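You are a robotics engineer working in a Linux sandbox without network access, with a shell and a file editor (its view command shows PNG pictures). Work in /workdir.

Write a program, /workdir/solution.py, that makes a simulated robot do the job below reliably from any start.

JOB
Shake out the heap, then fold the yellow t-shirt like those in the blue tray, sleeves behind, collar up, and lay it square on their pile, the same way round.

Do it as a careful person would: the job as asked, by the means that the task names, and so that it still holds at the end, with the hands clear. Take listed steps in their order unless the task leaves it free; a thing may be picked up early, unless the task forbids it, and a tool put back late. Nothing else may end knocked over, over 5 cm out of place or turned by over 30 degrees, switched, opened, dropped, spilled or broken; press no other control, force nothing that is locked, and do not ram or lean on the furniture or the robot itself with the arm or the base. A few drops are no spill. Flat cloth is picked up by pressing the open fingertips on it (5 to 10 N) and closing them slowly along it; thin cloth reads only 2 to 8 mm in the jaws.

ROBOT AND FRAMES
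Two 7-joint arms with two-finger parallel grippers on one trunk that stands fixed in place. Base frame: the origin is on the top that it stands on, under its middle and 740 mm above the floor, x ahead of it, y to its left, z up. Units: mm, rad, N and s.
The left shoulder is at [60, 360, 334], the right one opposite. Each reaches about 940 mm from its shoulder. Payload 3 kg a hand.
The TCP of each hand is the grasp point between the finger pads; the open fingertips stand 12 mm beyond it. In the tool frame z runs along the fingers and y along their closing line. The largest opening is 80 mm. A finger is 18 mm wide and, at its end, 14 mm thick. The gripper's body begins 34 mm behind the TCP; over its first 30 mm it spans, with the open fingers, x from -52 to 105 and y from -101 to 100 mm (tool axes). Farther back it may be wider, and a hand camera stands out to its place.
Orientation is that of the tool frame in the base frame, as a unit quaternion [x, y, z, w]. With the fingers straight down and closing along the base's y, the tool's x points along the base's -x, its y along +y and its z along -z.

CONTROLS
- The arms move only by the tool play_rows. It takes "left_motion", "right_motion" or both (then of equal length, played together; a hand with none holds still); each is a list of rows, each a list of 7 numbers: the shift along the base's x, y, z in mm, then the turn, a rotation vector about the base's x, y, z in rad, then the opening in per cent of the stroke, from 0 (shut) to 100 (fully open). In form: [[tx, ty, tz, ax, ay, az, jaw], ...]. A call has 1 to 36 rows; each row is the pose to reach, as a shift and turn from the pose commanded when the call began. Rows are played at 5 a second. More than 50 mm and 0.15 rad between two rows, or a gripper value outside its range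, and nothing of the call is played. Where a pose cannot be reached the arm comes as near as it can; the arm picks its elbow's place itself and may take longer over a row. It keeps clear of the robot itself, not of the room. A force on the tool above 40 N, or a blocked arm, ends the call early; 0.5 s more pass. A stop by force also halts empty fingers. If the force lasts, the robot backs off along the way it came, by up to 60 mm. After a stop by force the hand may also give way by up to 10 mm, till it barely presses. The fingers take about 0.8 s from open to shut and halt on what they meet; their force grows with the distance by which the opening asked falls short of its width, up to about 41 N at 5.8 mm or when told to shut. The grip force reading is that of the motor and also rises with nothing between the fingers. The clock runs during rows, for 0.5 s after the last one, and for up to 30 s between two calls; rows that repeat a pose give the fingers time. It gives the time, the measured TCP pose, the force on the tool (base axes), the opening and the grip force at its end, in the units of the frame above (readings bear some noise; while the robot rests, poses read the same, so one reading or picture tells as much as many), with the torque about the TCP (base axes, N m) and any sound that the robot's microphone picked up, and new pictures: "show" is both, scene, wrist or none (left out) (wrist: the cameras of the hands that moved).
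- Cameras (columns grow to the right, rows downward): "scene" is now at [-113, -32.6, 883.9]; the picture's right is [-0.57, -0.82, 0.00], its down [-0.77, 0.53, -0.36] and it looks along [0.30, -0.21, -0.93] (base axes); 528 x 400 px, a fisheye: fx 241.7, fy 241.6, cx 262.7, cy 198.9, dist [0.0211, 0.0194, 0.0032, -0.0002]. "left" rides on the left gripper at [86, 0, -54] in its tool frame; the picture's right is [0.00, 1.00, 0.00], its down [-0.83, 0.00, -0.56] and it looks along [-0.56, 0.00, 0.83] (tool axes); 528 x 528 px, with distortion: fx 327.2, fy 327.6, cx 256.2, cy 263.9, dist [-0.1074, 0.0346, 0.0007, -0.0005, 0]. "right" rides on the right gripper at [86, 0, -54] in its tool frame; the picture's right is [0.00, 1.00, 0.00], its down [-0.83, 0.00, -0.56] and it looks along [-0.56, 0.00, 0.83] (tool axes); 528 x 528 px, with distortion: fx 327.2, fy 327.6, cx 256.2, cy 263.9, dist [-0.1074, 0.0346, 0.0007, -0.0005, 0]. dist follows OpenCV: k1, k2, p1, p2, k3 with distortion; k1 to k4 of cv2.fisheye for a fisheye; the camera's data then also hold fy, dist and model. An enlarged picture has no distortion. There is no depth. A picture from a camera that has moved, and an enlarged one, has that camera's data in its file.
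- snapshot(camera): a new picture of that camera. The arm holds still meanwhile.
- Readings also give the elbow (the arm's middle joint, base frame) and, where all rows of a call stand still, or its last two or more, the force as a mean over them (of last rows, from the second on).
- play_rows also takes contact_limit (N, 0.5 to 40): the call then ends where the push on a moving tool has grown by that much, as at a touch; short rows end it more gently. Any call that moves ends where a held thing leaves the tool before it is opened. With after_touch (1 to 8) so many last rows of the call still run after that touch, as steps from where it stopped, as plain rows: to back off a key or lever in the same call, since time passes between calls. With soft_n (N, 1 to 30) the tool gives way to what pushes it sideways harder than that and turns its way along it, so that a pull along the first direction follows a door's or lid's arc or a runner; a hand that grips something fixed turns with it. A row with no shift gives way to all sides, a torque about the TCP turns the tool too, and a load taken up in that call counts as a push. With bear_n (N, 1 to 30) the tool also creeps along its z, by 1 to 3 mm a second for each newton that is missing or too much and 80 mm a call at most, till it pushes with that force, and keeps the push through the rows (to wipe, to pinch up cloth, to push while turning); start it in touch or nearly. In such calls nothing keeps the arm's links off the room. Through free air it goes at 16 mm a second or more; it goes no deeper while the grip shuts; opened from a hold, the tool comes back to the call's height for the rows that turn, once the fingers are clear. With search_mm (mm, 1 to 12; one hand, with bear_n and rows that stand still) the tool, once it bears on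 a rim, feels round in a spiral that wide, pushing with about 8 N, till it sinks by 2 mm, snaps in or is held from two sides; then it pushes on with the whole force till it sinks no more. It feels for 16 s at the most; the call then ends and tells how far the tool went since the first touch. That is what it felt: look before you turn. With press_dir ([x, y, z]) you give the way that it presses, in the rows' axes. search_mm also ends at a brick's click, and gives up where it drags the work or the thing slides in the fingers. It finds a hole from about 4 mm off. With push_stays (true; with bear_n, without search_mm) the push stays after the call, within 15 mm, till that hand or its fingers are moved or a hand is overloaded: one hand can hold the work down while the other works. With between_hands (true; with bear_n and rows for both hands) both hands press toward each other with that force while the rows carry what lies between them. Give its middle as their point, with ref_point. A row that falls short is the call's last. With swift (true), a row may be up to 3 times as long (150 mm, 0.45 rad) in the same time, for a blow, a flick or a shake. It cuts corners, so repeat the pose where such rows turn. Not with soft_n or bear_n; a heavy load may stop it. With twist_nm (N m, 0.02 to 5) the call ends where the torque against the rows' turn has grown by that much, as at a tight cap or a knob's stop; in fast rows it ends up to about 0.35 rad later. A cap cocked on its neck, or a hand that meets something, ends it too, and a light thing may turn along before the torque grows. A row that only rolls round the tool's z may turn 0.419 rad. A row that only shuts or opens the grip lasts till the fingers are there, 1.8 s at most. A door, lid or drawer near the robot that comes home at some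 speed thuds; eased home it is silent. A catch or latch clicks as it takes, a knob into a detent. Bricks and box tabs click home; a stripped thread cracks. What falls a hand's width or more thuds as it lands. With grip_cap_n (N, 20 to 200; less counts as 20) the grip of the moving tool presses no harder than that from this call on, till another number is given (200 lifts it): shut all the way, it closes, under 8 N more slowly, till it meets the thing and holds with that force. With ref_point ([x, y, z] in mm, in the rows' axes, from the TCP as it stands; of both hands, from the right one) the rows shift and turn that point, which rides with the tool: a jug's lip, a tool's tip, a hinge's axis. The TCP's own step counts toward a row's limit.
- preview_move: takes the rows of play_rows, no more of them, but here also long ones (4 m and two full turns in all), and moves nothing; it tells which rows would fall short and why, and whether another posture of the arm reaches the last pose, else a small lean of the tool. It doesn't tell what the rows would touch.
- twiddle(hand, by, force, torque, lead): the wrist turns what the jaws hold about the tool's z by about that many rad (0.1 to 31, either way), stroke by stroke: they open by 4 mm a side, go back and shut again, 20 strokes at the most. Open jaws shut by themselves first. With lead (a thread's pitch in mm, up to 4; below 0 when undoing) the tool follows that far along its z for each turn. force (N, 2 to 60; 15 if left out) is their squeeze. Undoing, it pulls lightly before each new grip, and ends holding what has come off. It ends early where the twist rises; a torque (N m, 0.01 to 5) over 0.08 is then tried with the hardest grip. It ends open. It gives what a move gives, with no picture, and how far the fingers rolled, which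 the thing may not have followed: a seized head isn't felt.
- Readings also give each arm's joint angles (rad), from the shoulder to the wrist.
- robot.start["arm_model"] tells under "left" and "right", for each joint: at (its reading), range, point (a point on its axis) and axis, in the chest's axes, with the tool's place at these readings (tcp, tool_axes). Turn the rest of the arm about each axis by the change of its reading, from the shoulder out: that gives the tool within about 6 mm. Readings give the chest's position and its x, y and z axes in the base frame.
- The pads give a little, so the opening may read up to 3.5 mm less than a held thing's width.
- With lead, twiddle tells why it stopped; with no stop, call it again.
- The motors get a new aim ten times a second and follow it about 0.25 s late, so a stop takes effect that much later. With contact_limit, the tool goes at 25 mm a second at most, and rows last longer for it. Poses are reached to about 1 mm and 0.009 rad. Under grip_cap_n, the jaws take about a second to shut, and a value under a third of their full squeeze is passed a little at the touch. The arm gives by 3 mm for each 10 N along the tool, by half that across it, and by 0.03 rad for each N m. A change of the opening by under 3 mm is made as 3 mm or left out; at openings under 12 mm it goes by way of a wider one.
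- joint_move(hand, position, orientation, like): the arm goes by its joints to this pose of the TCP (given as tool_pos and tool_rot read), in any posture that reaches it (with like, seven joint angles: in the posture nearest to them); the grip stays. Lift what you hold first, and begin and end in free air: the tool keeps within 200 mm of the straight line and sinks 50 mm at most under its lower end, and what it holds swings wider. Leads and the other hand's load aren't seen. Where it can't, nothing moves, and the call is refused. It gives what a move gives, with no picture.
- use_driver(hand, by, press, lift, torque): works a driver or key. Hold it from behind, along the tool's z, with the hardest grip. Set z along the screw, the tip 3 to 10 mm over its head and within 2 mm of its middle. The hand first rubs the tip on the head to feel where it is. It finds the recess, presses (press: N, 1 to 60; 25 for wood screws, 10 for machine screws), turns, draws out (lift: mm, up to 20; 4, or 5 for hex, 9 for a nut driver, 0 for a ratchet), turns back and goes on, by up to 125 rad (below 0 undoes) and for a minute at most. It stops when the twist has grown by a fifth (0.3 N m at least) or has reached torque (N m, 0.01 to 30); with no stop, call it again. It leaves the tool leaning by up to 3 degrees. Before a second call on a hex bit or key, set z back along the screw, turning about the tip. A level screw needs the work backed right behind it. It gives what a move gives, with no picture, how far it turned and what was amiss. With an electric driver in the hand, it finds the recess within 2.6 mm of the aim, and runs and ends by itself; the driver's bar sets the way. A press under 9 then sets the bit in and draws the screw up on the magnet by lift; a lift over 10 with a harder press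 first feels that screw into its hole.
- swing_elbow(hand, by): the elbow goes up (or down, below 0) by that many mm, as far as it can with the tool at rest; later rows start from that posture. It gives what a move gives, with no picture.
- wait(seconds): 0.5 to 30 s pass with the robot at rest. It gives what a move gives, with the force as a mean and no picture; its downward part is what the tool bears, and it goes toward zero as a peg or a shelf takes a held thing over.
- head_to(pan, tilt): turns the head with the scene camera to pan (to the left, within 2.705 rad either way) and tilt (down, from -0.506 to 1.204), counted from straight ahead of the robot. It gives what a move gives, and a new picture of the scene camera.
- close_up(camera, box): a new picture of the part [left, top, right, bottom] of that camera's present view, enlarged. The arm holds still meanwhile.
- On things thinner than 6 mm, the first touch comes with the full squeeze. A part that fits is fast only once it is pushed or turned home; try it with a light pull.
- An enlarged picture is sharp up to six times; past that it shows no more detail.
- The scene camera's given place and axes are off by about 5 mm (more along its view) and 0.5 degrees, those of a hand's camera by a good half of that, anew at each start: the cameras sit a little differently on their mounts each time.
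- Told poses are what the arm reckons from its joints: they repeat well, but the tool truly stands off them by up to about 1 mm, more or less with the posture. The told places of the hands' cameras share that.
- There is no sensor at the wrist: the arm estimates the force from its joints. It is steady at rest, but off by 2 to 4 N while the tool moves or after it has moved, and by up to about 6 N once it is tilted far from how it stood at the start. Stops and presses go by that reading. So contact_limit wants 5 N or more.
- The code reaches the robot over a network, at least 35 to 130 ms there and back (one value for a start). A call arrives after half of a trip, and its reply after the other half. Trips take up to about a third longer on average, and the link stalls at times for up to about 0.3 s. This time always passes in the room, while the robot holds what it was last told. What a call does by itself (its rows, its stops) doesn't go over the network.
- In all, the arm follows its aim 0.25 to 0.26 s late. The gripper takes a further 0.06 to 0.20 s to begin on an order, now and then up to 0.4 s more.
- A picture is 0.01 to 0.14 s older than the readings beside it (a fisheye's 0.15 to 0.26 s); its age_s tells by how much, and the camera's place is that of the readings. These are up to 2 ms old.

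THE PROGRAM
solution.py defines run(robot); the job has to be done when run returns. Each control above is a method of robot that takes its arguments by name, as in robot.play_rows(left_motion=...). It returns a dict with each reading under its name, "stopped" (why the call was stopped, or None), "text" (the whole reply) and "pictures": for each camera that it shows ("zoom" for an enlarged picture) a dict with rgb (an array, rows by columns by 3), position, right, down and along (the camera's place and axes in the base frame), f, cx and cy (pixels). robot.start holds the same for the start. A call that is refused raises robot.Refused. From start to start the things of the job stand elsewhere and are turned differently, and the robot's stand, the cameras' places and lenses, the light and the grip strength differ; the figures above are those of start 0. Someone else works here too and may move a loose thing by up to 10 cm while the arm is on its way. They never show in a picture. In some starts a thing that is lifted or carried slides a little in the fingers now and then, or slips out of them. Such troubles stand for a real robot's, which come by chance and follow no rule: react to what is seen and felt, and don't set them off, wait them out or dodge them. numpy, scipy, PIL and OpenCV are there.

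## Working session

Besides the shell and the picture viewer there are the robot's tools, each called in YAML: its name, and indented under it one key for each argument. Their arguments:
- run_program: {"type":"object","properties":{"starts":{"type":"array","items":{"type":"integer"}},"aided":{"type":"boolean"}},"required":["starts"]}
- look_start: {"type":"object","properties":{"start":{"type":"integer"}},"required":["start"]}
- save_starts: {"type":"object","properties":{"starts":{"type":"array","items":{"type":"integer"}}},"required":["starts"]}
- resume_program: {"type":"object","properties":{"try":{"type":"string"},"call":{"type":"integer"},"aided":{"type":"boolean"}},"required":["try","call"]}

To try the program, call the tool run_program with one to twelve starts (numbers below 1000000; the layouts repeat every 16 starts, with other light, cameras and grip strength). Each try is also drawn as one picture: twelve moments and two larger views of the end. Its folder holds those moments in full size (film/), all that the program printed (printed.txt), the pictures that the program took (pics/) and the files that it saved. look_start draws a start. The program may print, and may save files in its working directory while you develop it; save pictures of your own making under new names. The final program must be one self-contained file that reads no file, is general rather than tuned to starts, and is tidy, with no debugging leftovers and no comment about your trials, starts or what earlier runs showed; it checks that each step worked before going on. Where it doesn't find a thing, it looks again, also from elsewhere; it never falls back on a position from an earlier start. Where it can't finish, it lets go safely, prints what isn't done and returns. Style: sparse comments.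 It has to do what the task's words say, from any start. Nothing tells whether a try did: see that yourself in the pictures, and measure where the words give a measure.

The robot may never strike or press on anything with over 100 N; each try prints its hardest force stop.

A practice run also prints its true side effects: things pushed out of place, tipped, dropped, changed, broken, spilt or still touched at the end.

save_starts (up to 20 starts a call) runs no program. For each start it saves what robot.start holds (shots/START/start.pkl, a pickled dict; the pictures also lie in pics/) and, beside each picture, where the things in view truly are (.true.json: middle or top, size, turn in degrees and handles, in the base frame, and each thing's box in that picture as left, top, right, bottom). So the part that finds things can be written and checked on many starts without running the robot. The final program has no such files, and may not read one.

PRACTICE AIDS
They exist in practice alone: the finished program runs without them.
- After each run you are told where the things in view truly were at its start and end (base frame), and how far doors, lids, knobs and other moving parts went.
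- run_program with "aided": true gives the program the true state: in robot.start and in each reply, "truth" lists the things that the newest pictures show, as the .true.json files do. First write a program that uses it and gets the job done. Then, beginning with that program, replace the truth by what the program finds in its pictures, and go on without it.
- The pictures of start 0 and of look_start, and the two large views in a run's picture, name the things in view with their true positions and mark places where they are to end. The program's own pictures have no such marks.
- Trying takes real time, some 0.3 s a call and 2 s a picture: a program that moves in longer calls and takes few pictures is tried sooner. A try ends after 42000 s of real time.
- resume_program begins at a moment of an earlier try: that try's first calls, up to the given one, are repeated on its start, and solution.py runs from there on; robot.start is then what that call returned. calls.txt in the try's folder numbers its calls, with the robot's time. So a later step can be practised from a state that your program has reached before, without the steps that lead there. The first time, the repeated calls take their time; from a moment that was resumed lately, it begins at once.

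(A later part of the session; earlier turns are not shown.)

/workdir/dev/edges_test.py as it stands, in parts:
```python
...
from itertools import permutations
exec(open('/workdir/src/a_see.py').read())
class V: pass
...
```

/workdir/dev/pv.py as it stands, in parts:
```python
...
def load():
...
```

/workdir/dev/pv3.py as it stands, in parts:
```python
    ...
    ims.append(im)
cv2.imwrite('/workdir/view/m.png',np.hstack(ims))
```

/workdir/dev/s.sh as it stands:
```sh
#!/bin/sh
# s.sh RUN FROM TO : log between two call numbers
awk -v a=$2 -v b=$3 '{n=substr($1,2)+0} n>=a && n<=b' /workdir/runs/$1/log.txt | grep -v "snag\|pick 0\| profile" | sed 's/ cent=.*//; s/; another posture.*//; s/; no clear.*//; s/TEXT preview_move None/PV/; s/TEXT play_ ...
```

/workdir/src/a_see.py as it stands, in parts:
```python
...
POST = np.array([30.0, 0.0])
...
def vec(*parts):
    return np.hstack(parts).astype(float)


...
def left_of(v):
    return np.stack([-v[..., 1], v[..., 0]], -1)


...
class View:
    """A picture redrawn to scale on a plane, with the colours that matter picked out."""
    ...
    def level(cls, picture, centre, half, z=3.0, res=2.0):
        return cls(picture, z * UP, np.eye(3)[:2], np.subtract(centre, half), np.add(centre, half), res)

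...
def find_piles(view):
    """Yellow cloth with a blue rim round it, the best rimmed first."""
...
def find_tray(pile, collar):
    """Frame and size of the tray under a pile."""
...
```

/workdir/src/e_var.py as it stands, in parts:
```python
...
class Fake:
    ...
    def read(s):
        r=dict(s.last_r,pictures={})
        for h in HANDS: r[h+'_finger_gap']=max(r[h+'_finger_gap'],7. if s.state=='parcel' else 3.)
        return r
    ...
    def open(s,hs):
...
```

```bash
cd /workdir; for s in 99 152 148 140 137; do grep -h "edges\|pile \[" runs/031_start$s/log.txt | head -2 | cut -c1-200; done; ls runs/031_start99 | head -30
```

```text
[6 6s] pile [ 413. -447.] 45 [182. 223.] 1 ('err', array([ 4., -0.]), -1.0)
[8 9s] edges (array([0.69781516, 0.71627788]), np.float64(546.0))
[6 6s] pile [ 421. -422.] 50 [184. 227.] -1 ('err', array([-1.,  2.]), 1.2)
[8 9s] edges (array([0.70490499, 0.70930174]), np.float64(546.0))
[6 6s] pile [ 406. -437.] 45 [181. 224.] -1 ('err', array([-1.,  1.]), 1.0)
[8 8s] edges (array([0.70691048, 0.70730302]), np.float64(538.0))
[7 9s] pile [ 356. -484.] 46 [184. 222.] 2 ('err', array([2., 1.]), -1.3)
[9 12s] edges (array([0.69912654, 0.71499796]), np.float64(538.0))
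[6 9s] pile [838. 425.] 133 [182. 223.] -1 ('err', array([ 3., -4.]), -0.2)
[8 13s] edges (array([ 0.69995138, -0.7141905 ]), np.float64(462.0))
calls.txt
d01_face.png
d02_face.png
d03_face.png
d04_face.png
d05_face.png
film
film.png
log.txt
pics
printed.txt
solution.py
```

```bash
cd /workdir; ls runs/031_start99/pics | head; ls runs/030_start152 | head -50 | tr '\n' ' '; ls dev | tr '\n' ' '; cat dev/ed.py
```

```text
000_left.json
000_left.png
000_right.json
000_right.png
000_scene.json
000_scene.png
002_scene.json
002_scene.png
004_right.json
004_right.png
calls.txt d01_state.png d02_hang.png d03_hang.png d04_hang.png d05_hang.png d06_held.png d07_state.png d08_edge.png d09_held.png d10_state.png d11_edge.png d12_held.png d13_state.png d14_edge.png d15_held.png d16_state.png d17_edge.png d18_face.png d19_held.png d20_state.png d21_edge.png d22_face.png d23_held.png d24_state.png d25_side.png d26_side.png d27_strip.png d28_setback.png d29_state.png d30_hang.png d31_hang.png d32_hang.png d33_held.png d34_state.png d35_edge.png d36_face.png d37_held.png d38_state.png d39_side.png d40_edge.png d41_face.png d42_held.png d43_state.png d44_side.png d45_side.png d46_state.png d47_edge.png d48_held.png d49_state.png base0.py base1.py build.sh e.py e28.py e28b.py e_var_norm.py ed.py edge_test.py edges_test.py elb.py geo.py hybrid.py kin.py l.sh lab.py lay16.py ld.py mkset.py mock.py mockall.sh mont.py pile_test.py pv.py pv2.py pv3.py r.sh s.sh set.pkl snag_test.py state_12.pkl states.pkl states.py t1.py t10.py t11.py t12.py t13.py t14.py t15.py t16.py t17.py t18.py t19.py t2.py t20.py t21.py t22.py t23.py t3.py t4.py t5.py t6.py t7.py t8.py t9.py yoke.py import os; os.chdir('/workdir')
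A, B, C, D = 'src/a_see.py', 'src/b_move.py', 'src/c_job.py', 'src/d_dev.py'
def sub(path, old, new):
    s = open(path).read()
    assert s.count(old) == 1, (path, s.count(old), old[:70])
    open(path, 'w').write(s.replace(old, new))
def between(path, start, end, new):
    s = open(path).read()
    assert s.count(start) == 1, (path, s.count(start), start)
    i = s.index(start); j = s.index(end, i) if end else len(s)
    open(path, 'w').write(s[:i] + new + s[j:])
```

```bash
cd /workdir; cat > /tmp/seam.py <<'E'
import sys,pickle,glob,re,numpy as np,cv2
exec(open('/workdir/src/a_see.py').read())
ims=[]
for run in sys.argv[1:]:
    fs=sorted(glob.glob('/workdir/runs/%s/k*_pile.pkl'%run)); 
    p=pickle.load(open(fs[0],'rb')); p['rgb']=cv2.imdecode(p['rgb'],1)
    log=open('/workdir/runs/%s/log.txt'%run).read()
    m=re.search(r"pile \[ *([-\d.]+) +([-\d.]+)\] ([-\d]+)",log); c=np.array([float(m[1]),float(m[2])]); a=float(m[3])
    piles=find_piles(View.level(p,c,(320,320),34,1.5)); tray,size=find_tray(piles[0],a)
    towards=tray.across*np.sign(tray.across@(tray.origin-POST))
    v=View(p,vec(tray.origin,0),[vec(towards,0),vec(left_of(towards),0)],(-220,-330),(0,330),1.0)
    o=np.clip(v.rgb,0,255).astype(np.uint8)[:,:,::-1].copy()
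    for x in (-90,-120,-150): o[:12,220+x]=(0,0,255); o[-12:,220+x]=(0,0,255)
    cv2.putText(o,run[-8:],(2,30),0,0.6,(255,255,255),1); ims.append(o)
cv2.imwrite('/workdir/view/m.png',np.hstack(ims))
E
python3 /tmp/seam.py 030_start152 030_start148 030_start147 030_start156 030_start150 030_start154 030_start153
```

```text
(no output)
```

View /workdir/view/m.png

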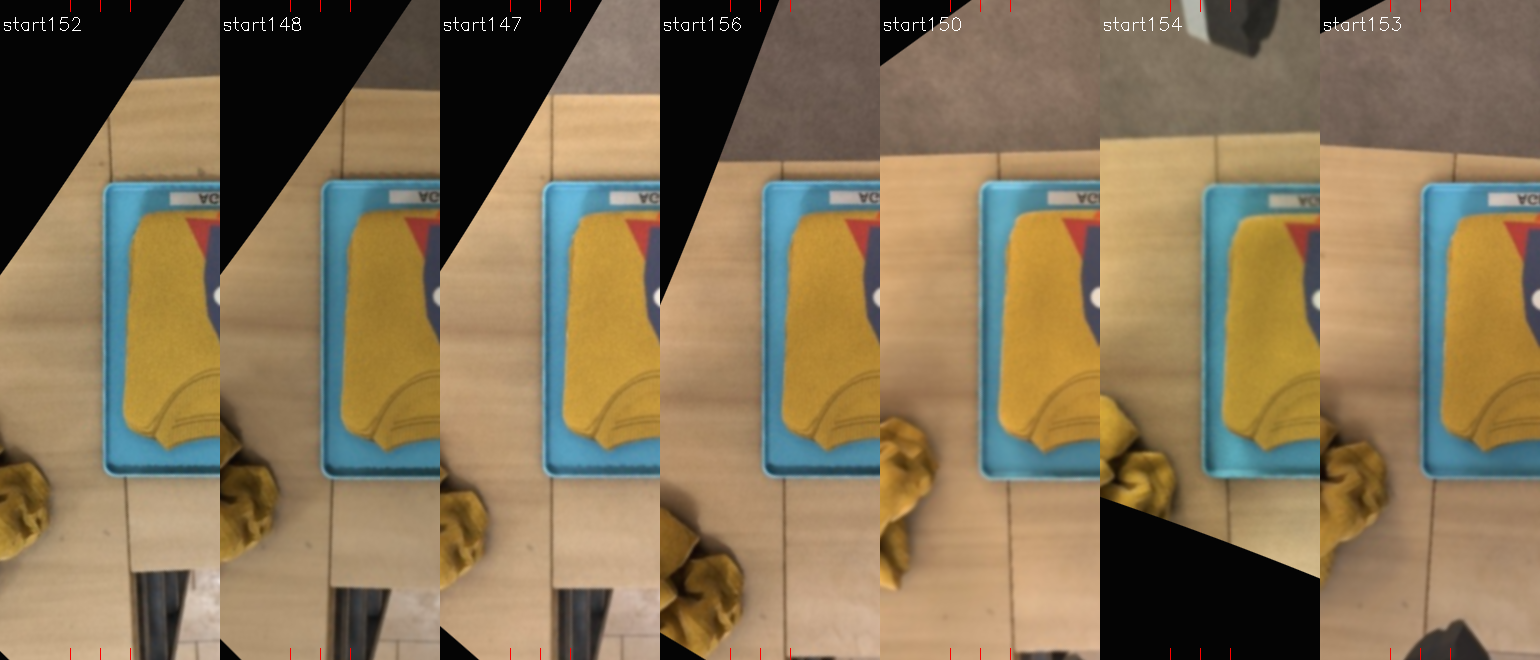

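```bash
cd /workdir; W=210 dev/s.sh 031_start144 74 170 | grep -v "  mv " | head -50; echo; echo =====162; W=210 dev/s.sh 031_start162 43 110 | grep -v "  mv " | head -60
```

```text
[74 119s] HYB hang ok
[80 129s] face 0
[80 129s] place [(35674,460,240,80),(36615,440,-60,-90)]
[83 136s]   TX None left hand out of reach,approached as far as the arm can: row 2 (row 2: the arm would meet the other arm; short by 4.0 mm and 0.0 rad)
[89 154s] shirt area 148980 False match 0.99 short 0 sleeves 250 yoke 0.97/0.98 ['0.3/323','6.0/333']
[89 154s] effort 24760 slide 0
[90 154s]   PV left hand : row 15 (row 15: joint 4 at its end (1 is at the shoulder); short by 17.0 mm and 0.0 rad
[91 154s]   PV left hand : row 10,11 (row 10: the arm would meet the other arm; short by 12.0 mm and 0.052 rad
[91 154s] pick NONE of 2 18.0 True
[91 154s] effort 185 slide 0
[94 156s] set 0 of 2 False
[97 161s] gaps [3.0,3.0]
[100 168s] half -4.0 -1.0 1.0 intact 1.0 v -428.0 -0.0 [-1.  0.] 0
[100 168s] effort 25024 slide 0
[101 168s]   PV left hand : row 15 (row 15: joint 4 at its end (1 is at the shoulder); short by 17.0 mm and 0.0 rad
[102 168s]   PV left hand : row 10 (row 10: the arm would meet the other arm; short by 17.0 mm and 0.07 rad
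[106 172s]   PV left hand : row 5 (row 5: joint 4 at its end (1 is at the shoulder); short by 18.0 mm and 0.0 rad
[108 174s]   PV left hand : row 22 (row 22: the arm would meet the other arm; short by 10.0 mm and 0.035 rad
[108 174s] set NONE of 2 least 19.0 slack 42.0
[112 177s]   PV left hand : row 5 (row 5: joint 4 at its end (1 is at the shoulder); short by 19.0 mm and 0.0 rad
[113 182s]   TX None left hand out of reach,approached as far as the arm can: row 3 (row 3: joint 4 at its end (1 is at the shoulder); short by 19.0 mm and 0.0 rad)
[116 187s] gaps [3.0,3.0]
[120 198s] strip [182. 426.] 0.98
[120 198s] effort 20947 slide 30
[121 198s]   PV left hand : row 29,30,31,32,33 (row 29: joint 1,2 at its end (1 is at the shoulder); short by 13.0 mm and 0.0 rad
[122 198s]   PV left hand : row 27,28,29,30,31,32 (row 27: joint 1 at its end (1 is at the shoulder); short by 16.0 mm and 0.0 rad
[123 198s]   PV left hand : row 30,31,32,33 (row 30: joint 1,2 at its end (1 is at the shoulder); short by 9.0 mm and 0.0 rad
[124 198s]   PV left hand : row 21 (row 21: the arm can't take that pose from this posture; short by 17.0 mm and 0.0 rad
[125 198s]   PV right hand : row 14,15,16,17,18 (row 14: the arm is stretched; short by 14.0 mm and 0.052 rad
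[126 198s]   PV right hand : row 14,15,16,17,18,19,20 (row 14: the arm is stretched; short by 14.0 mm and 0.052 rad
[133 209s] set 0 of 6 True
[136 215s] gaps [3.0,3.0]
[141 227s] tray [ 328. -280.] 136 [230. 290.] moved [-0.  0.] -0.0
[141 227s] pile [ 324. -252.] 136 [240. 274.] -25 ('err',array([21.,26.]),-0.9)
[142 229s] parcel [184. 222.] 0.99 [  0. -25.] at [408. -34.] -100 3140
[142 229s] REJECTED parcel
[142 229s] HYB 9 shoulders 1 from 74 t 110 shifts 0 FAIL rejected parcel @parcel []
[148 238s] face 3532
[148 238s] place [(19482,260,80,170),(30970,300,160,150)]
[154 252s] shirt area 148504 False match 0.99 short 0 sleeves 250 yoke 0.97/0.98 ['0.3/321','5.8/331']
[154 252s] effort 19607 slide 0
[155 252s]   PV left hand : row 11,17 (row 11: the arm would meet the other arm; short by 28.0 mm and 0.035 rad
[156 252s] pick 1 of 2
[156 252s] effort 335 slide 0
[161 260s] set 0 of 2 False
[164 265s] gaps [3.0,3.0]
[168 274s] half -33.0 -30.0 -29.0 intact 1.0 v -428.0 -0.0 [0. 1.] 0
[168 274s] REJECTED half
[168 274s] HYB 10 hem -1 from 142 t 45 shifts 0 FAIL rejected half @half []

=====162
[43 74s] HYB hang ok
[49 83s] face 3552
[49 83s] place [(45891,260,240,140),(46164,420,340,90)]
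[56 99s] shirt area 148740 False match 0.99 short 1 sleeves 250 yoke 0.97/0.98 ['0.2/320','5.9/331']
[56 99s] effort 27533 slide 0
[57 99s]   PV right hand : row 10,11,12,13,14,15,16 (row 10: the arm is stretched; short by 22.0 mm and 0.052 rad
[58 99s]   PV left hand : row 18,19,20,21,22,23,24,25,26,27,28,29,30,31 (row 18: joint 1,7 at its end (1 is at the shoulder); short by 3.0 mm and 0.681 rad
[58 99s] pick NONE of 2 28.0 False
[58 99s] grips ['shoulders 0.0','side 11.7','side 14.7','side 15.3']
[61 101s] set 0 of 8 False
[61 101s] HYB 10 hem -1 from 43 t 27 shifts 0 FAIL relay @loose []
[67 110s] face 3572
[67 110s] place [(41587,280,40,-150),(56326,240,0,-150)]
[73 125s] shirt area 148600 False match 0.99 short 0 sleeves 249 yoke 0.97/0.98 ['0.2/320','5.9/333']
[73 125s] effort 1092 slide 0
[74 125s] effort 38770 slide 0
[75 125s]   PV right hand : row 12,13,14,15,16,17,18 (row 12: the arm would meet the robot's body; short by 43.0 mm and 0.0 rad
[76 125s]   PV left hand : row 13,21,22,23,24,25,26,27,28 (row 13: the arm would meet the other arm; short by 21.0 mm and 0.052 rad
[78 127s]   PV right hand : row 19 (row 19: the arm would meet the robot's body; short by 42.0 mm and 0.0 rad
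[80 128s]   PV left hand : row 26 (row 26: the arm would meet the other arm; short by 9.0 mm and 0.017 rad
[80 128s] set NONE of 2 least inf slack 28.0
[80 128s] grips ['hem 2.2','side 10.6','side 13.5','shoulders 14.1']
[83 130s] set 0 of 8 False
[83 130s] HYB 11 shoulders -1 from 61 t 29 shifts 0 FAIL relay @loose []
[89 140s] face 0
[89 140s] place [(53551,580,260,40),(61906,560,200,30)]
[96 156s] shirt area 148516 False match 0.99 short 0 sleeves 249 yoke 0.98/0.98 ['0.1/316','5.8/335']
[96 156s] effort 10 slide 0
[97 156s] effort 29350 slide 0
[98 156s]   PV right hand : row 12,13,14,15,16,17 (row 12: the arm would meet the robot's body; short by 34.0 mm and 0.017 rad
[99 156s]   PV left hand : row 12,13,22,23,32,33,34 (row 12: the arm would meet the other arm; short by 20.0 mm and 0.052 rad
[101 158s]   PV right hand : row 18 (row 18: the arm would meet the robot's body; short by 36.0 mm and 0.017 rad
[102 161s]   TX None right hand out of reach,approached as far as the arm can: row 7 (row 7: the arm would meet the robot's body; short by 34.0 mm and 0.017 rad)
[102 161s] REFUSED joint_move it found no way there; nothing moved
[103 161s]   PV right hand : row 1,2,3,4,5,6,7,8 (row 1: the arm would meet the robot's body; short by 34.0 mm and 0.017 rad
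[105 164s]   PV right hand : row 26,27,28,29 (row 26: the arm would meet the other arm; short by 9.0 mm and 0.035 rad
[105 164s] set NONE of 2 least 121.55 slack 28.0
[105 164s] grips ['shoulders 1.0','side 13.0','side 13.6','side 14.9']
[108 166s] set 0 of 8 False
[108 166s] HYB 12 hem 1 from 83 t 35 shifts 0 FAIL relay @loose []
```

```bash
cd /workdir; cat dev/t14.py; echo -----; cat dev/t23.py; echo ----; cat dev/lay16.py; cat dev/mockall.sh
```

```text
from ld import *
import time
S.note=lambda *a:None
ED={0:[(-46,506),(44,416)],1:[(46,538),(-44,609)],2:[(-46,402),(43,765)],3:[(46,545),(-44,513)],4:[(44,525),(-46,507)],5:[(-45,515),(44,757)],6:[(-46,522),(43,756)],7:[(0,718),(89,663)],8:[(44,542),(-45,507)],9:[(-45,470),(44,803)],10:[(-1,718),(89,461)],11:[(45,534),(-45,508)],12:[(44,542),(-46,503)],13:[(-1,714),(89,454)],14:[(0,702),(90,552)],15:[(-46,458),(43,378)]}
SZ=np.array([228.,288])
def table(L):
    T=S.Frame(TRAY[L][:2],TRAY[L][2]+90.); t=S.Table.__new__(S.Table); t.tray=T; t.tray_size=SZ; t.annex=None; t.far_edge=(S.direction(ED[L][0][0]),ED[L][0][1])
    tw=S.left_of(t.far_edge[0]); tw=tw*np.sign(tw@(T.origin-S.POST)); t.seam=S.Frame(T.origin-S.SEAM*tw,S.heading(tw)); return t,T
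def plot(t,T,docks,c,s,name,extra=()):
    s1=s[None]
    fin=[S.cross_fold_cost(t,s1,k)[0]+docks.stacking_cost(S.parcel_from(s1,k))[0] for k in S.SLIDES]; k=S.SLIDES[int(np.argmin(fin))]; P=S.parcel_from(s1,k); cs=docks.costs_for(P)[:,0]; d=np.argmin(cs); D=docks.frames[d]
    t0=time.time(); pk=S.parking_places(t,docks,P[0]); t0=time.time()-t0
    print(name,'cost %d'%c,s.origin.round(),int(S.wrap(s.angle)),'side %d cross %d slide %d dock %d (%d) at'%(S.side_fold_cost(t,s1)[0],S.cross_fold_cost(t,s1,k)[0],k,cs[d],docks.costs[d]),D.origin.round(),int(S.wrap(D.angle)),'park %d'%pk[0][0],pk[0][1].origin.round(),int(S.wrap(pk[0][1].angle)),'%.1f'%t0)
    im=np.zeros((215,250,3),np.uint8); px=lambda q:(int(125-q[1]/5.5),int(195-q[0]/5.5))
    g=np.stack(np.meshgrid((125-np.arange(250))*5.5,(195-np.arange(215))*5.5)[::-1],-1); im[t.inside(g)>0]=(60,80,100); im[t.from_robot(g)<0]=(120,120,120)
    def box(F,w,l,c):
        cv2.polylines(im,[np.array([px(F.world(u*w/2,v*l/2)) for u,v in((1,1),(1,-1),(-1,-1),(-1,1))])],True,c); cv2.line(im,px(F.origin),px(F.world(0,l/2)),c)
    box(T,228,288,(255,150,0)); box(D,228,288,(255,255,0)); box(P[0],190,225,(255,255,255))
    if pk[0][0]<cs[d]: box(pk[0][1],190,225,(255,0,255))
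    for f in extra: box(f,228,288,(0,0,255))
    cv2.polylines(im,[np.array([px(s.world(u,v)) for u,v in S.SHIRT])],True,(0,200,255))
    cv2.putText(im,'%s %d'%(name,c),(3,12),0,.45,(0,255,0),1); return im
if __name__=='__main__':
    ims=[]
    for L in [int(a) for a in sys.argv[1:]] or (1,3,4,8,11,12,2,5,6,9,7,10,13,14,0,15):
        t,T=table(L); t0=time.time()
        c0=[int(S.folding_places(t,135,-70,w)[0][0][0]) for w in (1,-1)]; t1=time.time(); aside=[]
        if min(c0)>S.CRAMPED:
            t.open_annex(); t.annex=(t.annex[0],267 if L==15 else t.annex[1]); aside=S.way_aside(t,T,SZ); home=T; T=aside[-1]; t.tray=T; aside=[home,aside[0]]
        t2=time.time(); docks=S.Docks(t,T,SZ); t3=time.time()
        print('L',L,'nostack',c0,'times %.1f %.1f'%(t1-t0,t3-t2),[f.origin.round() for f in aside+[T]])
        for way in (1,-1):
            t0=time.time(); pl,depth=S.folding_places(t,135,-70,way,docks); c,f,side=pl[0]; t0=time.time()-t0
            ims.append(plot(t,T,docks,c,S.Frame(f.world(0,70),f.angle),'L%d w%d'%(L,way),aside))
        print('   t %.1f'%t0)
    sheet([cv2.resize(i,None,fx=1.6,fy=1.6) for i in ims],4) if sys.argv[1:] else sheet(ims,8)
-----
import re,glob,numpy as np
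for f in sorted(glob.glob('runs/0[23]*/log.txt')):
    if int(f[5:8])<28: continue
    L=open(f).read().split('\n'); out=[]
    for i,l in enumerate(L):
        m=re.search(r'\] place \[\((\d+), (-?\d+), (-?\d+), (-?\d+)\)',l)
        if m and any(' face ' in x for x in L[max(i-2,0):i]): out.append('%dk'%(int(m[1])/1000))
        if 'laid' in l: out.append(l.split()[-1][:2])
        if '] half' in l: out.append('|H')
        m=re.search(r'effort (\d+) slide (\d+)',l)
        if m and any('] strip' in x for x in L[max(i-3,0):i]): out.append('X%dk/%s'%(int(m[1])/1000,m[2]))
        if 'REJECTED' in l: out.append('REJ-'+l.split()[-1])
        if '] length' in l and (not out or out[-1]!='~'): out.append('~')
        if 'FINAL' in l: out.append('FIN')
    n=int(f.split('start')[1].split('/')[0]); print(f[5:8],n,'L%d'%(n%16),' '.join(out))
----
import pickle,sys,cv2,numpy as np
sys.path.insert(0,'dev'); from geo import *
ims=[]
for s in range(16):
    d=pickle.load(open(f'shots/{s}/start.pkl','rb')); p=d['pictures']['scene']
    o=ortho(p,-200,1100,-850,850,4.2)[:,:,::-1].copy()
    def px(x,y): return (int((850-y)/4.2),int((1100-x)/4.2))
    for y in (360,-360): cv2.circle(o,px(60,y),int(800/4.2),(0,0,255),1); cv2.circle(o,px(60,y),int(290/4.2),(255,0,0),1)
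    cv2.putText(o,f"{s} {np.round(d['head pan, tilt'],2)}",(4,16),0,0.5,(0,255,0),1); ims.append(o)
M=np.vstack([np.hstack(ims[i*4:i*4+4]) for i in range(4)]); cv2.imwrite('view/m.png',M); print(M.shape)
print([k for k in d.keys()]); print({k:v for k,v in p.items() if k!='rgb'})
for s in range(16):
    d=pickle.load(open(f'shots/{s}/start.pkl','rb')); print(s,d['left_tool_pos'],d['right_tool_pos'],np.round(d['pictures']['scene']['position']))
#!/bin/bash
cd /workdir
(for s in ${@:-0 1 2 3 4 5 6 7 8 9 10 11 12 13 14 15}; do echo "$s $((1 - 2*((s+${FLIP:-0})%2)))"; done) | xargs -P 2 -L1 python3 dev/mock.py 2>&1 | grep -v "^   IK\|^stacked\|^Trying\|^quit" | sed "s/'laid [a-z]*', //g; s/'set NONE of 0', //; s/'ASIDE[^']*', //; s/'FINAL[^']*', //; s/move //g; s/[.']//g" | tr -s ' ' | cut -c1-170
```

```bash
cd /workdir; W=210 dev/s.sh 031_start148 80 135 | grep -v "  mv " | head -50; echo; echo =====159; W=210 dev/s.sh 031_start159 78 118 | head -70
```

```text
[83 135s] set 0 of 6 False
[86 140s] gaps [3.0,3.0]
[91 153s] tray [ 403. -437.] 43 [230. 290.] moved [0. 1.] -0.0
[91 153s] pile [ 403. -436.] 43 [186. 227.] 0 ('err',array([-4., 0.]),-0.9)
[93 158s] parcel [184. 223.] 1.0 [  0. -25.] at [394. -91.] -115 3132
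[93 158s] plans [(19778,'park',380,110,-115),(20701,'park',440,170,-40),(21285,'park',410,140,-85),(21333,'park',380,170,-130)]
[97 164s] set 0 of 1 False
[97 164s] move park [380. 110.] -115
[100 169s] gaps [7.0,7.0]
[109 188s] tray [ 403. -436.] 43 [230. 290.] moved [-0.  0.] 0.0
[109 188s] pile [ 403. -436.] 43 [185. 227.] 0 ('err',array([-4., 0.]),-1.0)
[111 193s] parcel [184. 224.] 1.0 [  0. -24.] at [376. 104.] -115 3088
[111 193s] plans [(14904,'slide',470,-130,28),(19150,'park',440,170,-40),(20778,'park',500,140,-40),(23385,'park',380,110,-115)]
[111 193s] pick NONE of 0 0.0 False
[111 193s] set NONE of 0 least inf slack 0.0
[111 193s] set NONE of 0 least inf slack 0.0
[111 193s] set NONE of 0 least inf slack 0.0
[112 193s]   PV left hand : row 19,20,23,24,27 (row 19: the arm would meet the other arm; short by 8.0 mm and 0.0 rad
[117 203s]   PV left hand : row 11,12,16,17 (row 11: the arm would meet the other arm; short by 30.0 mm and 0.0 rad
[117 203s] set NONE of 1 least 67.0 slack 0.0
[117 203s] set NONE of 0 least inf slack 0.0
[117 203s] pick NONE of 0 0.0 False
[117 203s] set NONE of 0 least inf slack 0.0
[117 203s] SETBACK the folded shirt cannot be brought to the pile
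[124 216s] tray [ 403. -437.] 43 [230. 290.] moved [ 0. -0.] -0.0
[124 216s] pile [ 403. -436.] 43 [185. 227.] 0 ('err',array([-4., 0.]),-1.0)
[127 220s] parcel [184. 223.] 1.0 [  0. -25.] at [376. 102.] -115 3128
[127 220s] plans [(15429,'slide',470,-130,28),(18970,'park',440,170,-40),(20561,'park',500,140,-40),(23260,'park',380,110,-115)]
[127 220s] pick NONE of 0 0.0 False
[127 220s] set NONE of 0 least inf slack 15.0
[127 220s] set NONE of 0 least inf slack 15.0
[127 220s] set NONE of 0 least inf slack 15.0
[128 220s]   PV left hand : row 17,18,19,20,21,22,23 (row 17: the arm would meet the other arm; short by 45.0 mm and 0.0 rad
[133 231s]   PV left hand : row 10,11,12,13,14,15,16,17,18 (row 10: the arm would meet the other arm; short by 22.0 mm and 0.0 rad
[133 231s] set NONE of 1 least 119.0 slack 15.0
[133 231s] set NONE of 0 least inf slack 15.0
[133 231s] pick NONE of 0 0.0 False
[133 231s] set NONE of 0 least inf slack 15.0
[133 231s] SETBACK the folded shirt cannot be brought to the pile

=====159
[78 132s]   mv 763 l [432,353,99] F[1,0,1] g44.1 q[0.1,0.0,-0.1,2.7,0.0,0.5,-2.1] r [209,-33,100] F[-1,-1,-2] g43.3 q[1.3,0.0,-0.2,2.8,0.0,0.5,0.1]
[78 132s] HYB hang ok
[79 134s]   mv 766 l [432,353,103] F[1,1,1] g49.9 q[0.1,0.0,-0.1,2.7,0.0,0.5,-2.1]
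[80 135s]   mv 770 r [209,-33,103] F[-1,-1,-2] g50.3 q[1.3,0.0,-0.2,2.8,0.0,0.5,0.1]
[81 136s]   mv 772 l [432,353,120] F[1,1,0] g49.9 q[0.1,-0.0,-0.1,2.7,0.0,0.5,-2.1]
[82 137s]   mv 776 r [208,-33,120] F[-1,-2,0] g50.3 q[1.3,-0.0,-0.2,2.8,-0.0,0.6,0.1]
[83 139s]   mv 781 l [520,400,381] F[1,-1,0] g49.9 q[-0.1,-0.3,0.0,2.3,-0.0,1.2,-0.6] r [520,-400,380] F[0,-2,-1] g50.3 q[0.8,-0.4,-0.8,2.2,-0.3,1.2,-0.4]
[84 141s]   mv 788 r [520,-400,380] F[0,-1,2] g50.3 q[-0.1,-0.3,-0.0,2.3,0.0,1.2,-0.6]
[85 144s]   mv 795 l [540,138,504] F[1,0,1] g0.0 q[0.2,-0.1,0.1,1.8,0.2,1.4,-1.2] r [539,-138,505] F[-1,-1,0] g0.0 q[0.2,-0.1,0.1,1.8,0.2,1.4,-1.2]
[85 144s] face 0
[85 144s] place [(73259,540,180,50),(73403,500,220,60)]
[87 147s]   mv 808 l [192,-19,446] F[0,0,1] g0.0 q[0.3,-0.5,0.7,2.1,0.3,1.6,0.2] r [404,-196,446] F[1,-2,-1] g0.0 q[0.3,-0.4,0.1,2.1,0.0,1.7,-2.0]
[88 149s]   mv 816 l [193,-20,446] F[1,0,1] g0.0 q[0.3,-0.5,0.7,2.1,0.3,1.6,0.2] r [404,-197,446] F[0,-2,-1] g0.0 q[0.3,-0.4,0.1,2.1,0.0,1.7,-2.0]
[89 153s]   mv 829 l [434,270,24] F[0,0,2] g0.0 q[-0.1,0.3,0.3,2.6,-0.4,0.3,-0.2] r [646,92,24] F[-1,-1,0] g0.0 q[0.5,1.0,0.1,1.3,-0.2,0.8,-1.7]
[90 155s]   mv 835 l [435,268,99] F[0,0,1] g44.5 q[-0.2,0.1,0.5,2.7,-0.1,0.5,-0.4] r [646,90,99] F[0,0,0] g44.5 q[0.5,0.9,0.2,1.4,-0.2,0.9,-1.7]
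[91 157s]   mv 842 l [453,65,544] F[-1,0,0] g44.5 q[-0.1,0.0,0.7,1.4,-0.0,2.0,0.0] r [519,-400,380] F[0,1,-1] g44.5 q[0.1,-0.3,-0.2,2.3,-0.1,1.2,-0.6]
[92 159s]   mv 849 l [454,66,544] F[0,0,0] g44.5 q[0.3,0.0,0.4,1.4,-0.0,2.0,0.0]
[92 159s] shirt area 148192 False match 0.98 short 4 sleeves 249 yoke 0.98/0.98 ['0.2/319','5.5/331']
[92 159s] grips ['hem 5.6','shoulders 12.0','side 13.5','side 14.1']
[94 162s]   mv 859 l [211,-8,91] F[1,-1,0] g37.1 q[0.5,0.2,0.6,2.6,-0.2,0.5,0.7] r [440,-188,98] F[1,-1,0] g35.5 q[0.5,0.1,-0.1,2.7,0.3,0.3,-2.3]
[95 164s]   mv 866 l [211,-8,90] F[-1,1,1] g37.1 q[1.2,0.1,-0.0,2.7,-0.0,0.5,0.5]
[96 164s] set 0 of 8 False
[96 164s] HYB 9 shoulders 1 from 78 t 31 shifts 0 FAIL relay @loose []
[97 165s]   mv 871 l [211,-8,95] F[0,1,0] g50.3 q[1.2,0.1,-0.0,2.7,-0.0,0.5,0.5]
[98 166s]   mv 875 r [441,-188,102] F[0,-2,0] g50.3 q[0.5,0.1,-0.1,2.7,0.3,0.3,-2.3]
[99 167s]   mv 879 l [211,-8,120] F[0,1,0] g50.3 q[1.2,0.0,0.0,2.7,-0.0,0.5,0.5]
[100 168s]   mv 881 r [441,-188,120] F[1,-2,-1] g50.3 q[0.5,0.0,-0.1,2.7,0.2,0.4,-2.2]
[101 170s]   mv 888 l [520,400,379] F[0,0,1] g50.3 q[0.7,-0.4,-0.7,2.3,-0.3,1.2,-0.4] r [520,-400,381] F[0,1,-1] g50.3 q[0.1,-0.3,-0.2,2.3,-0.0,1.2,-0.6]
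[102 172s]   mv 894 l [520,400,380] F[0,0,1] g50.3 q[-0.1,-0.3,-0.0,2.3,0.0,1.2,-0.6]
[103 174s]   mv 902 l [540,158,505] F[0,1,0] g0.0 q[0.2,-0.2,0.1,1.8,0.2,1.4,-1.3] r [540,-158,504] F[0,0,0] g0.0 q[0.4,-0.2,-0.0,1.8,0.2,1.4,-1.2]
[103 174s] face 3520
[103 174s] place [(49957,240,100,170),(67743,280,160,150)]
[105 178s]   mv 916 l [678,182,488] F[1,0,0] g0.0 q[0.2,0.3,0.1,1.3,-0.0,1.6,-1.4] r [624,-128,488] F[-1,-2,-2] g0.0 q[0.4,0.2,-0.0,1.5,0.0,1.5,-1.0]
[106 180s]   mv 925 l [680,183,487] F[0,0,1] g0.0 q[0.2,0.3,0.1,1.3,-0.0,1.6,-1.4] r [626,-128,489] F[-1,-1,0] g0.0 q[0.4,0.2,0.0,1.4,0.0,1.5,-1.0]
[107 184s]   mv 938 l [267,256,25] F[0,1,0] g0.0 q[0.3,0.2,-0.1,3.0,-1.1,0.1,-0.4] r [212,-56,24] F[0,-2,0] g0.0 q[0.8,0.3,0.2,2.8,-0.3,0.3,-0.1]
[108 186s]   TX None left hand out of reach,approached as far as the arm can: row 2 (row 2: joint 4 at its end (1 is at the shoulder); short by 6.0 mm and 0.0 rad)
[108 186s]   mv 943 l [268,256,37] F[1,0,0] g44.1 q[0.0,0.1,0.2,3.0,-0.9,0.2,-0.5] r [214,-56,44] F[-1,-2,-1] g43.7 q[0.8,0.2,0.3,2.8,-0.2,0.4,-0.2]
[109 186s]   TX None left hand out of reach,approached as far as the arm can: row 1 (row 1: the arm would meet the robot's body; short by 37.0 mm and 0.0 rad)
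[109 186s]   mv 947 l [273,253,41] F[1,0,0] g44.1 q[-0.1,0.1,0.4,3.0,-0.9,0.2,-0.6] r [244,-71,62] F[0,0,-1] g43.7 q[0.7,0.1,0.3,2.8,-0.1,0.4,-0.3]
[110 188s]   TX None left hand out of reach,approached as far as the arm can: row 1 (row 1: the arm would meet the robot's body; short by 36.0 mm and 0.0 rad)
[110 188s]   mv 953 l [275,252,42] F[0,0,0] g44.1 q[-0.1,0.1,0.4,3.0,-0.9,0.2,-0.6] r [260,-79,72] F[-1,0,0] g43.7 q[0.7,0.1,0.3,2.8,-0.1,0.4,-0.3]
[111 189s]   TX None left hand out of reach,approached as far as the arm can: row 1 (row 1: the arm would meet the robot's body; short by 37.0 mm and 0.0 rad)
[111 189s]   mv 955 l [275,252,42] F[0,0,0] g44.1 q[-0.1,0.1,0.4,3.0,-0.9,0.2,-0.6] r [268,-84,76] F[-1,-1,0] g43.7 q[0.7,0.1,0.2,2.8,-0.1,0.5,-0.3]
[112 189s]   TX None left hand out of reach,approached as far as the arm can: row 1 (row 1: the arm would meet the robot's body; short by 37.0 mm and 0.0 rad)
[112 189s]   mv 958 l [275,252,42] F[0,0,0] g44.1 q[-0.1,0.1,0.4,3.0,-0.9,0.2,-0.6] r [273,-86,78] F[-1,-1,-1] g43.7 q[0.7,0.1,0.2,2.8,-0.1,0.5,-0.4]
[113 190s]   TX None left hand out of reach,approached as far as the arm can: row 1 (row 1: the arm would meet the robot's body; short by 37.0 mm and 0.0 rad)
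[113 190s]   mv 960 l [275,252,42] F[0,0,1] g44.1 q[-0.1,0.1,0.4,3.0,-0.9,0.2,-0.6] r [274,-87,80] F[0,-2,0] g43.7 q[0.6,0.1,0.2,2.8,-0.1,0.5,-0.4]
[114 191s]   TX None left hand out of reach,approached as far as the arm can: row 1 (row 1: the arm would meet the robot's body; short by 37.0 mm and 0.0 rad)
[114 191s]   mv 963 l [275,252,42] F[0,0,0] g44.1 q[-0.1,0.1,0.4,3.0,-0.9,0.2,-0.6] r [275,-88,80] F[0,-1,-1] g43.7 q[0.7,0.1,0.2,2.8,-0.1,0.5,-0.4]
[115 192s]   TX None left hand out of reach,approached as far as the arm can: row 1 (row 1: the arm would meet the robot's body; short by 37.0 mm and 0.0 rad)
[115 192s]   mv 966 l [275,252,42] F[0,0,0] g44.1 q[-0.1,0.1,0.4,3.0,-0.9,0.2,-0.6] r [276,-88,80] F[0,-1,0] g43.7 q[0.6,0.1,0.2,2.8,-0.1,0.5,-0.4]
[116 192s]   TX None left hand out of reach,approached as far as the arm can: row 1 (row 1: the arm would meet the robot's body; short by 37.0 mm and 0.0 rad)
[116 192s]   mv 969 l [275,252,42] F[0,0,1] g44.1 q[-0.1,0.1,0.4,3.0,-0.9,0.2,-0.6] r [276,-88,80] F[0,-2,-1] g43.7 q[0.6,0.1,0.2,2.8,-0.1,0.5,-0.4]
[117 193s]   TX None left hand out of reach,approached as far as the arm can: row 1 (row 1: the arm would meet the robot's body; short by 37.0 mm and 0.0 rad)
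[117 193s]   mv 972 l [275,252,42] F[0,0,0] g44.1 q[-0.1,0.1,0.4,3.0,-0.9,0.2,-0.6] r [276,-88,80] F[0,-2,-1] g43.7 q[0.6,0.1,0.2,2.8,-0.1,0.5,-0.4]
[117 193s] HYB 10 hem -1 from 96 t 30 shifts 0 FAIL a pose was out of reach @loose []
[118 195s]   TX None left hand out of reach,approached as far as the arm can: row 1 (row 1: the arm would meet the robot's body; short by 4.0 mm and 0.0 rad)
[118 195s]   mv 976 l [275,252,43] F[0,0,0] g49.9 q[-0.1,0.1,0.4,3.0,-0.9,0.2,-0.6]
```

```bash
cd /workdir; cat dev/ld.py | head -30; sed -i 's/^SEAM = 90.0 .*/SEAM = 102.0  # the top ends about this far short of the tray'"'"'s middle/' src/a_see.py; cd dev; python3 t14.py 2>&1 | grep -v "^   t" | cut -c1-150
```

```text
import sys,os,glob,pickle,re,cv2,numpy as np
os.chdir('/tmp'); sys.path.insert(0,'/workdir'); import solution as S
def load(f):
    p=pickle.load(open(f,'rb')); p['rgb']=cv2.imdecode(p['rgb'],1); return p
def sheet(ims,cols,out='/workdir/view/m.png'):
    H=max(i.shape[0] for i in ims); W=max(i.shape[1] for i in ims); rows=(len(ims)+cols-1)//cols; M=np.zeros((rows*H,cols*W,3),np.uint8)
    for k,i in enumerate(ims): M[k//cols*H:k//cols*H+i.shape[0],k%cols*W:k%cols*W+i.shape[1]]=i
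    cv2.imwrite(out,M)
def bgr(v): return np.clip(v.rgb,0,255).astype(np.uint8)[:,:,::-1].copy()
def dot(im,v,q,col=(255,0,255),r=2): cv2.circle(im,tuple(((q-v.low)/v.res).astype(int).tolist()),r,col,-1)
TRAY={0:(550,160,47),1:(479,-511,-43),2:(747,453,47),3:(410,-444,-44),4:(406,-439,-46),5:(803,395,46),6:(820,360,47),7:(489,753,91),8:(420,-425,-41),9:(835,428,43),10:(509,543,93),11:(392,-452,-44),12:(354,-483,-43),13:(525,535,89),14:(421,648,93),15:(531,117,42)}
def blob_of(e):
    v=S.View.level(load(e['f']),e['c'],(400,400)); F=S.Frame(e['tray'][:2],e['tray'][2]+90)
    off=np.linalg.norm(np.maximum(np.abs(F.local(v.grid()))-[100,120],0),axis=-1)>14
    return v.cloths(6000,off)[0]
def tile(b,e,pts=(),text='',H=224):
    c=(b.outline.min(0)+b.outline.max(0))/2; h=max(np.ptp(b.outline,axis=0).max()/2+25,170); v=S.View.level(b.view.picture,c,(h,h),3,2*h/H); im=bgr(v)[:H,:H].copy()
    for q,col in pts: dot(im,v,q,col,1)
    im=np.ascontiguousarray(np.rot90(im)[:,::-1]); cv2.putText(im,e['name'],(3,12),0,.42,(0,255,0),1); cv2.putText(im,text,(3,H-5),0,.45,(255,255,255),1); return im
L 1 nostack [7827, 3885] times 0.7 0.1 [array([ 479., -511.])]
L1 w1 cost 14023 [ 472. -249.] -80 side 1510 cross 1617 slide 0 dock 4911 (1771) at [ 500. -220.] 17 park 8086 [470. 110.] 40 1.6
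L1 w-1 cost 13261 [259.  95.] 150 side 1324 cross 1944 slide 0 dock 95064 (94425) at [ 479. -511.] 47 park 6304 [500. 110.] -45 1.6
L 3 nostack [19759, 18593] times 0.7 0.1 [array([ 410., -444.])]
L3 w1 cost 29156 [452. 249.] 80 side 2280 cross 2178 slide 30 dock 34102 (32912) at [ 410. -444.] 46 park 9560 [470. 140.] -25 1.6
L3 w-1 cost 28164 [171. -12.] -170 side 3286 cross 7175 slide 0 dock 33373 (32912) at [ 410. -444.] 46 park 9898 [470. 140.] -20 1.6
L 4 nostack [26158, 22356] times 0.7 0.1 [array([ 406., -439.])]
L4 w1 cost 35563 [432. 229.] 80 side 2621 cross 3339 slide 60 dock 30925 (29752) at [ 406. -439.] 44 park 13458 [440. 140.] -55 1.6
L4 w-1 cost 31924 [150.   0.] -180 side 2937 cross 9217 slide 0 dock 30288 (29752) at [ 406. -439.] 44 park 11033 [440. 110.] 15 1.6
L 8 nostack [22652, 20151] times 0.7 0.1 [array([ 420., -425.])]
L8 w1 cost 32011 [452. 249.] 80 side 2280 cross 2473 slide 30 dock 28527 (27313) at [ 420. -425.] 49 park 11707 [470. 170.] -40 1.7
L8 w-1 cost 29695 [150.   0.] -180 side 2937 cross 9217 slide 0 dock 27889 (27313) at [ 420. -425.] 49 park 10384 [440. 140.] -15 1.6
L 11 nostack [24441, 22050] times 0.7 0.1 [array([ 392., -452.])]
L11 w1 cost 33941 [432. 249.] 80 side 3695 cross 3695 slide 30 dock 40318 (39108) at [ 392. -452.] 46 park 11407 [470. 140.] -25 1.6
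L11 w-1 cost 31661 [150.   0.] -180 side 2937 cross 9217 slide 0 dock 39661 (39108) at [ 392. -452.] 46 park 11107 [440. 140.] -15 1.7
L 12 nostack [23155, 20993] times 0.7 0.1 [array([ 354., -483.])]
L12 w1 cost 32882 [452. 249.] 80 side 2280 cross 2172 slide 30 dock 64999 (63801) at [ 354. -483.] 47 park 15074 [440. 170.] -25 1.7
L12 w-1 cost 30788 [171. -12.] -170 side 3286 cross 7175 slide 0 dock 64269 (63801) at [ 354. -483.] 47 park 13716 [440. 140.] 10 1.6
L 2 nostack [30172, 28111] times 0.7 0.1 [array([747., 453.])]
L2 w1 cost 39399 [492. -29.] -80 side 6518 cross 1327 slide 120 dock 41062 (1243) at [650. 230.] 137 park 6759 [440.  80.] 130 1.6
L2 w-1 cost 38012 [219.   5.] -150 side 11078 cross 4733 slide 0 dock 144798 (4279) at [590. 170.] -13 park 8736 [410.  50.] 75 1.6
L 5 nostack [5927, 5884] times 0.7 0.1 [array([803., 395.])]
L5 w1 cost 11743 [ 440. -150.] -90 side 1251 cross 1432 slide 120 dock 2743 (1500) at [650. 260.] 136 park 5872 [470.  20.] 120 1.7
L5 w-1 cost 12101 [460. 310.] 90 side 1746 cross 1246 slide 0 dock 2815 (1353) at [560. 320.] 151 park 6852 [440. -70.] -90 1.6
L 6 nostack [4647, 4471] times 0.7 0.1 [array([820., 360.])]
L6 w1 cost 9901 [ 460. -170.] -90 side 640 cross 1080 slide 120 dock 2625 (1760) at [560. 320.] 152 park 6232 [440.  50.] 90 1.6
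L6 w-1 cost 10154 [460. 310.] 90 side 1746 cross 1246 slide 0 dock 3189 (1760) at [560. 320.] 152 park 7127 [470. -70.] -105 1.6
L 9 nostack [11996, 11580] times 0.7 0.1 [array([835., 428.])]
L9 w1 cost 20754 [ 420. -130.] -90 side 3428 cross 2317 slide 120 dock 2252 (1381) at [650. 260.] 133 park 5921 [440.  50.] 90 1.7
L9 w-1 cost 21154 [239. -35.] -150 side 5167 cross 1972 slide 0 dock 130720 (3403) at [500. 110.] 43 park 8066 [440.  20.] 90 1.7
L 7 nostack [3323, 2025] times 0.7 0.1 [array([489., 753.])]
L7 w1 cost 5863 [460. 250.] 90 side 651 cross 681 slide 0 dock 2540 (1703) at [560. 260.] 166 park 6545 [460. -90.] -90 1.6
L7 w-1 cost 4634 [250.   0.] -180 side 0 cross 1534 slide 0 dock 2608 (2376) at [530. 320.] -29 park 6601 [560. -10.] 0 1.6
L 10 nostack [3215, 2038] times 0.7 0.1 [array([509., 543.])]
L10 w1 cost 5624 [460. 250.] 90 side 651 cross 681 slide 0 dock 2408 (1467) at [560. 290.] 153 park 6413 [460. -90.] -90 1.7
L10 w-1 cost 4390 [250.   0.] -180 side 0 cross 1547 slide 0 dock 2351 (2135) at [530. 320.] -27 park 6352 [560. -10.] 0 1.6
L 13 nostack [3386, 2673] times 0.7 0.1 [array([525., 535.])]
L13 w1 cost 5774 [460. 250.] 90 side 651 cross 681 slide 0 dock 2388 (1536) at [530. 290.] 164 park 6383 [ 500. -130.] -105 1.6
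L13 w-1 cost 5079 [250.   0.] -180 side 0 cross 2010 slide 30 dock 2395 (2147) at [560. 290.] -31 park 6395 [560. -10.] 0 1.6
L 14 nostack [4363, 2732] times 0.7 0.1 [array([421., 648.])]
L14 w1 cost 6882 [460. 250.] 90 side 651 cross 681 slide 0 dock 2518 (1578) at [560. 290.] 153 park 6524 [460. -90.] -90 1.6
L14 w-1 cost 5205 [230.   0.] -180 side 2 cross 2088 slide 0 dock 2472 (2256) at [530. 320.] -27 park 6472 [570.  -0.] 0 1.6
L 0 nostack [114125, 98394] times 0.7 0.1 [array([550., 160.]), array([654.,  53.]), array([ 319., -270.])]
L0 w1 cost 31071 [ 440. -130.] -90 side 1544 cross 4197 slide 0 dock 4948 (1875) at [ 440. -130.] 92 park 6974 [590. 140.] 135 1.6
L0 w-1 cost 21601 [286. 225.] 140 side 179 cross 9436 slide 0 dock 81705 (1875) at [ 440. -130.] 92 park 6618 [530. 170.] -40 1.6
L 15 nostack [237965, 187175] times 0.7 0.1 [array([531., 117.]), array([589.,  57.]), array([ 280., -242.])]
L15 w1 cost 49236 [614. 245.] 40 side 3180 cross 14019 slide 0 dock 99059 (97608) at [ 280. -242.] 132 park 8086 [560. 170.] 145 1.6
L15 w-1 cost 38100 [234.  36.] -160 side 4725 cross 7492 slide 30 dock 44049 (2033) at [ 440. -100.] 87 park 8207 [530. 200.] -40 1.5
```

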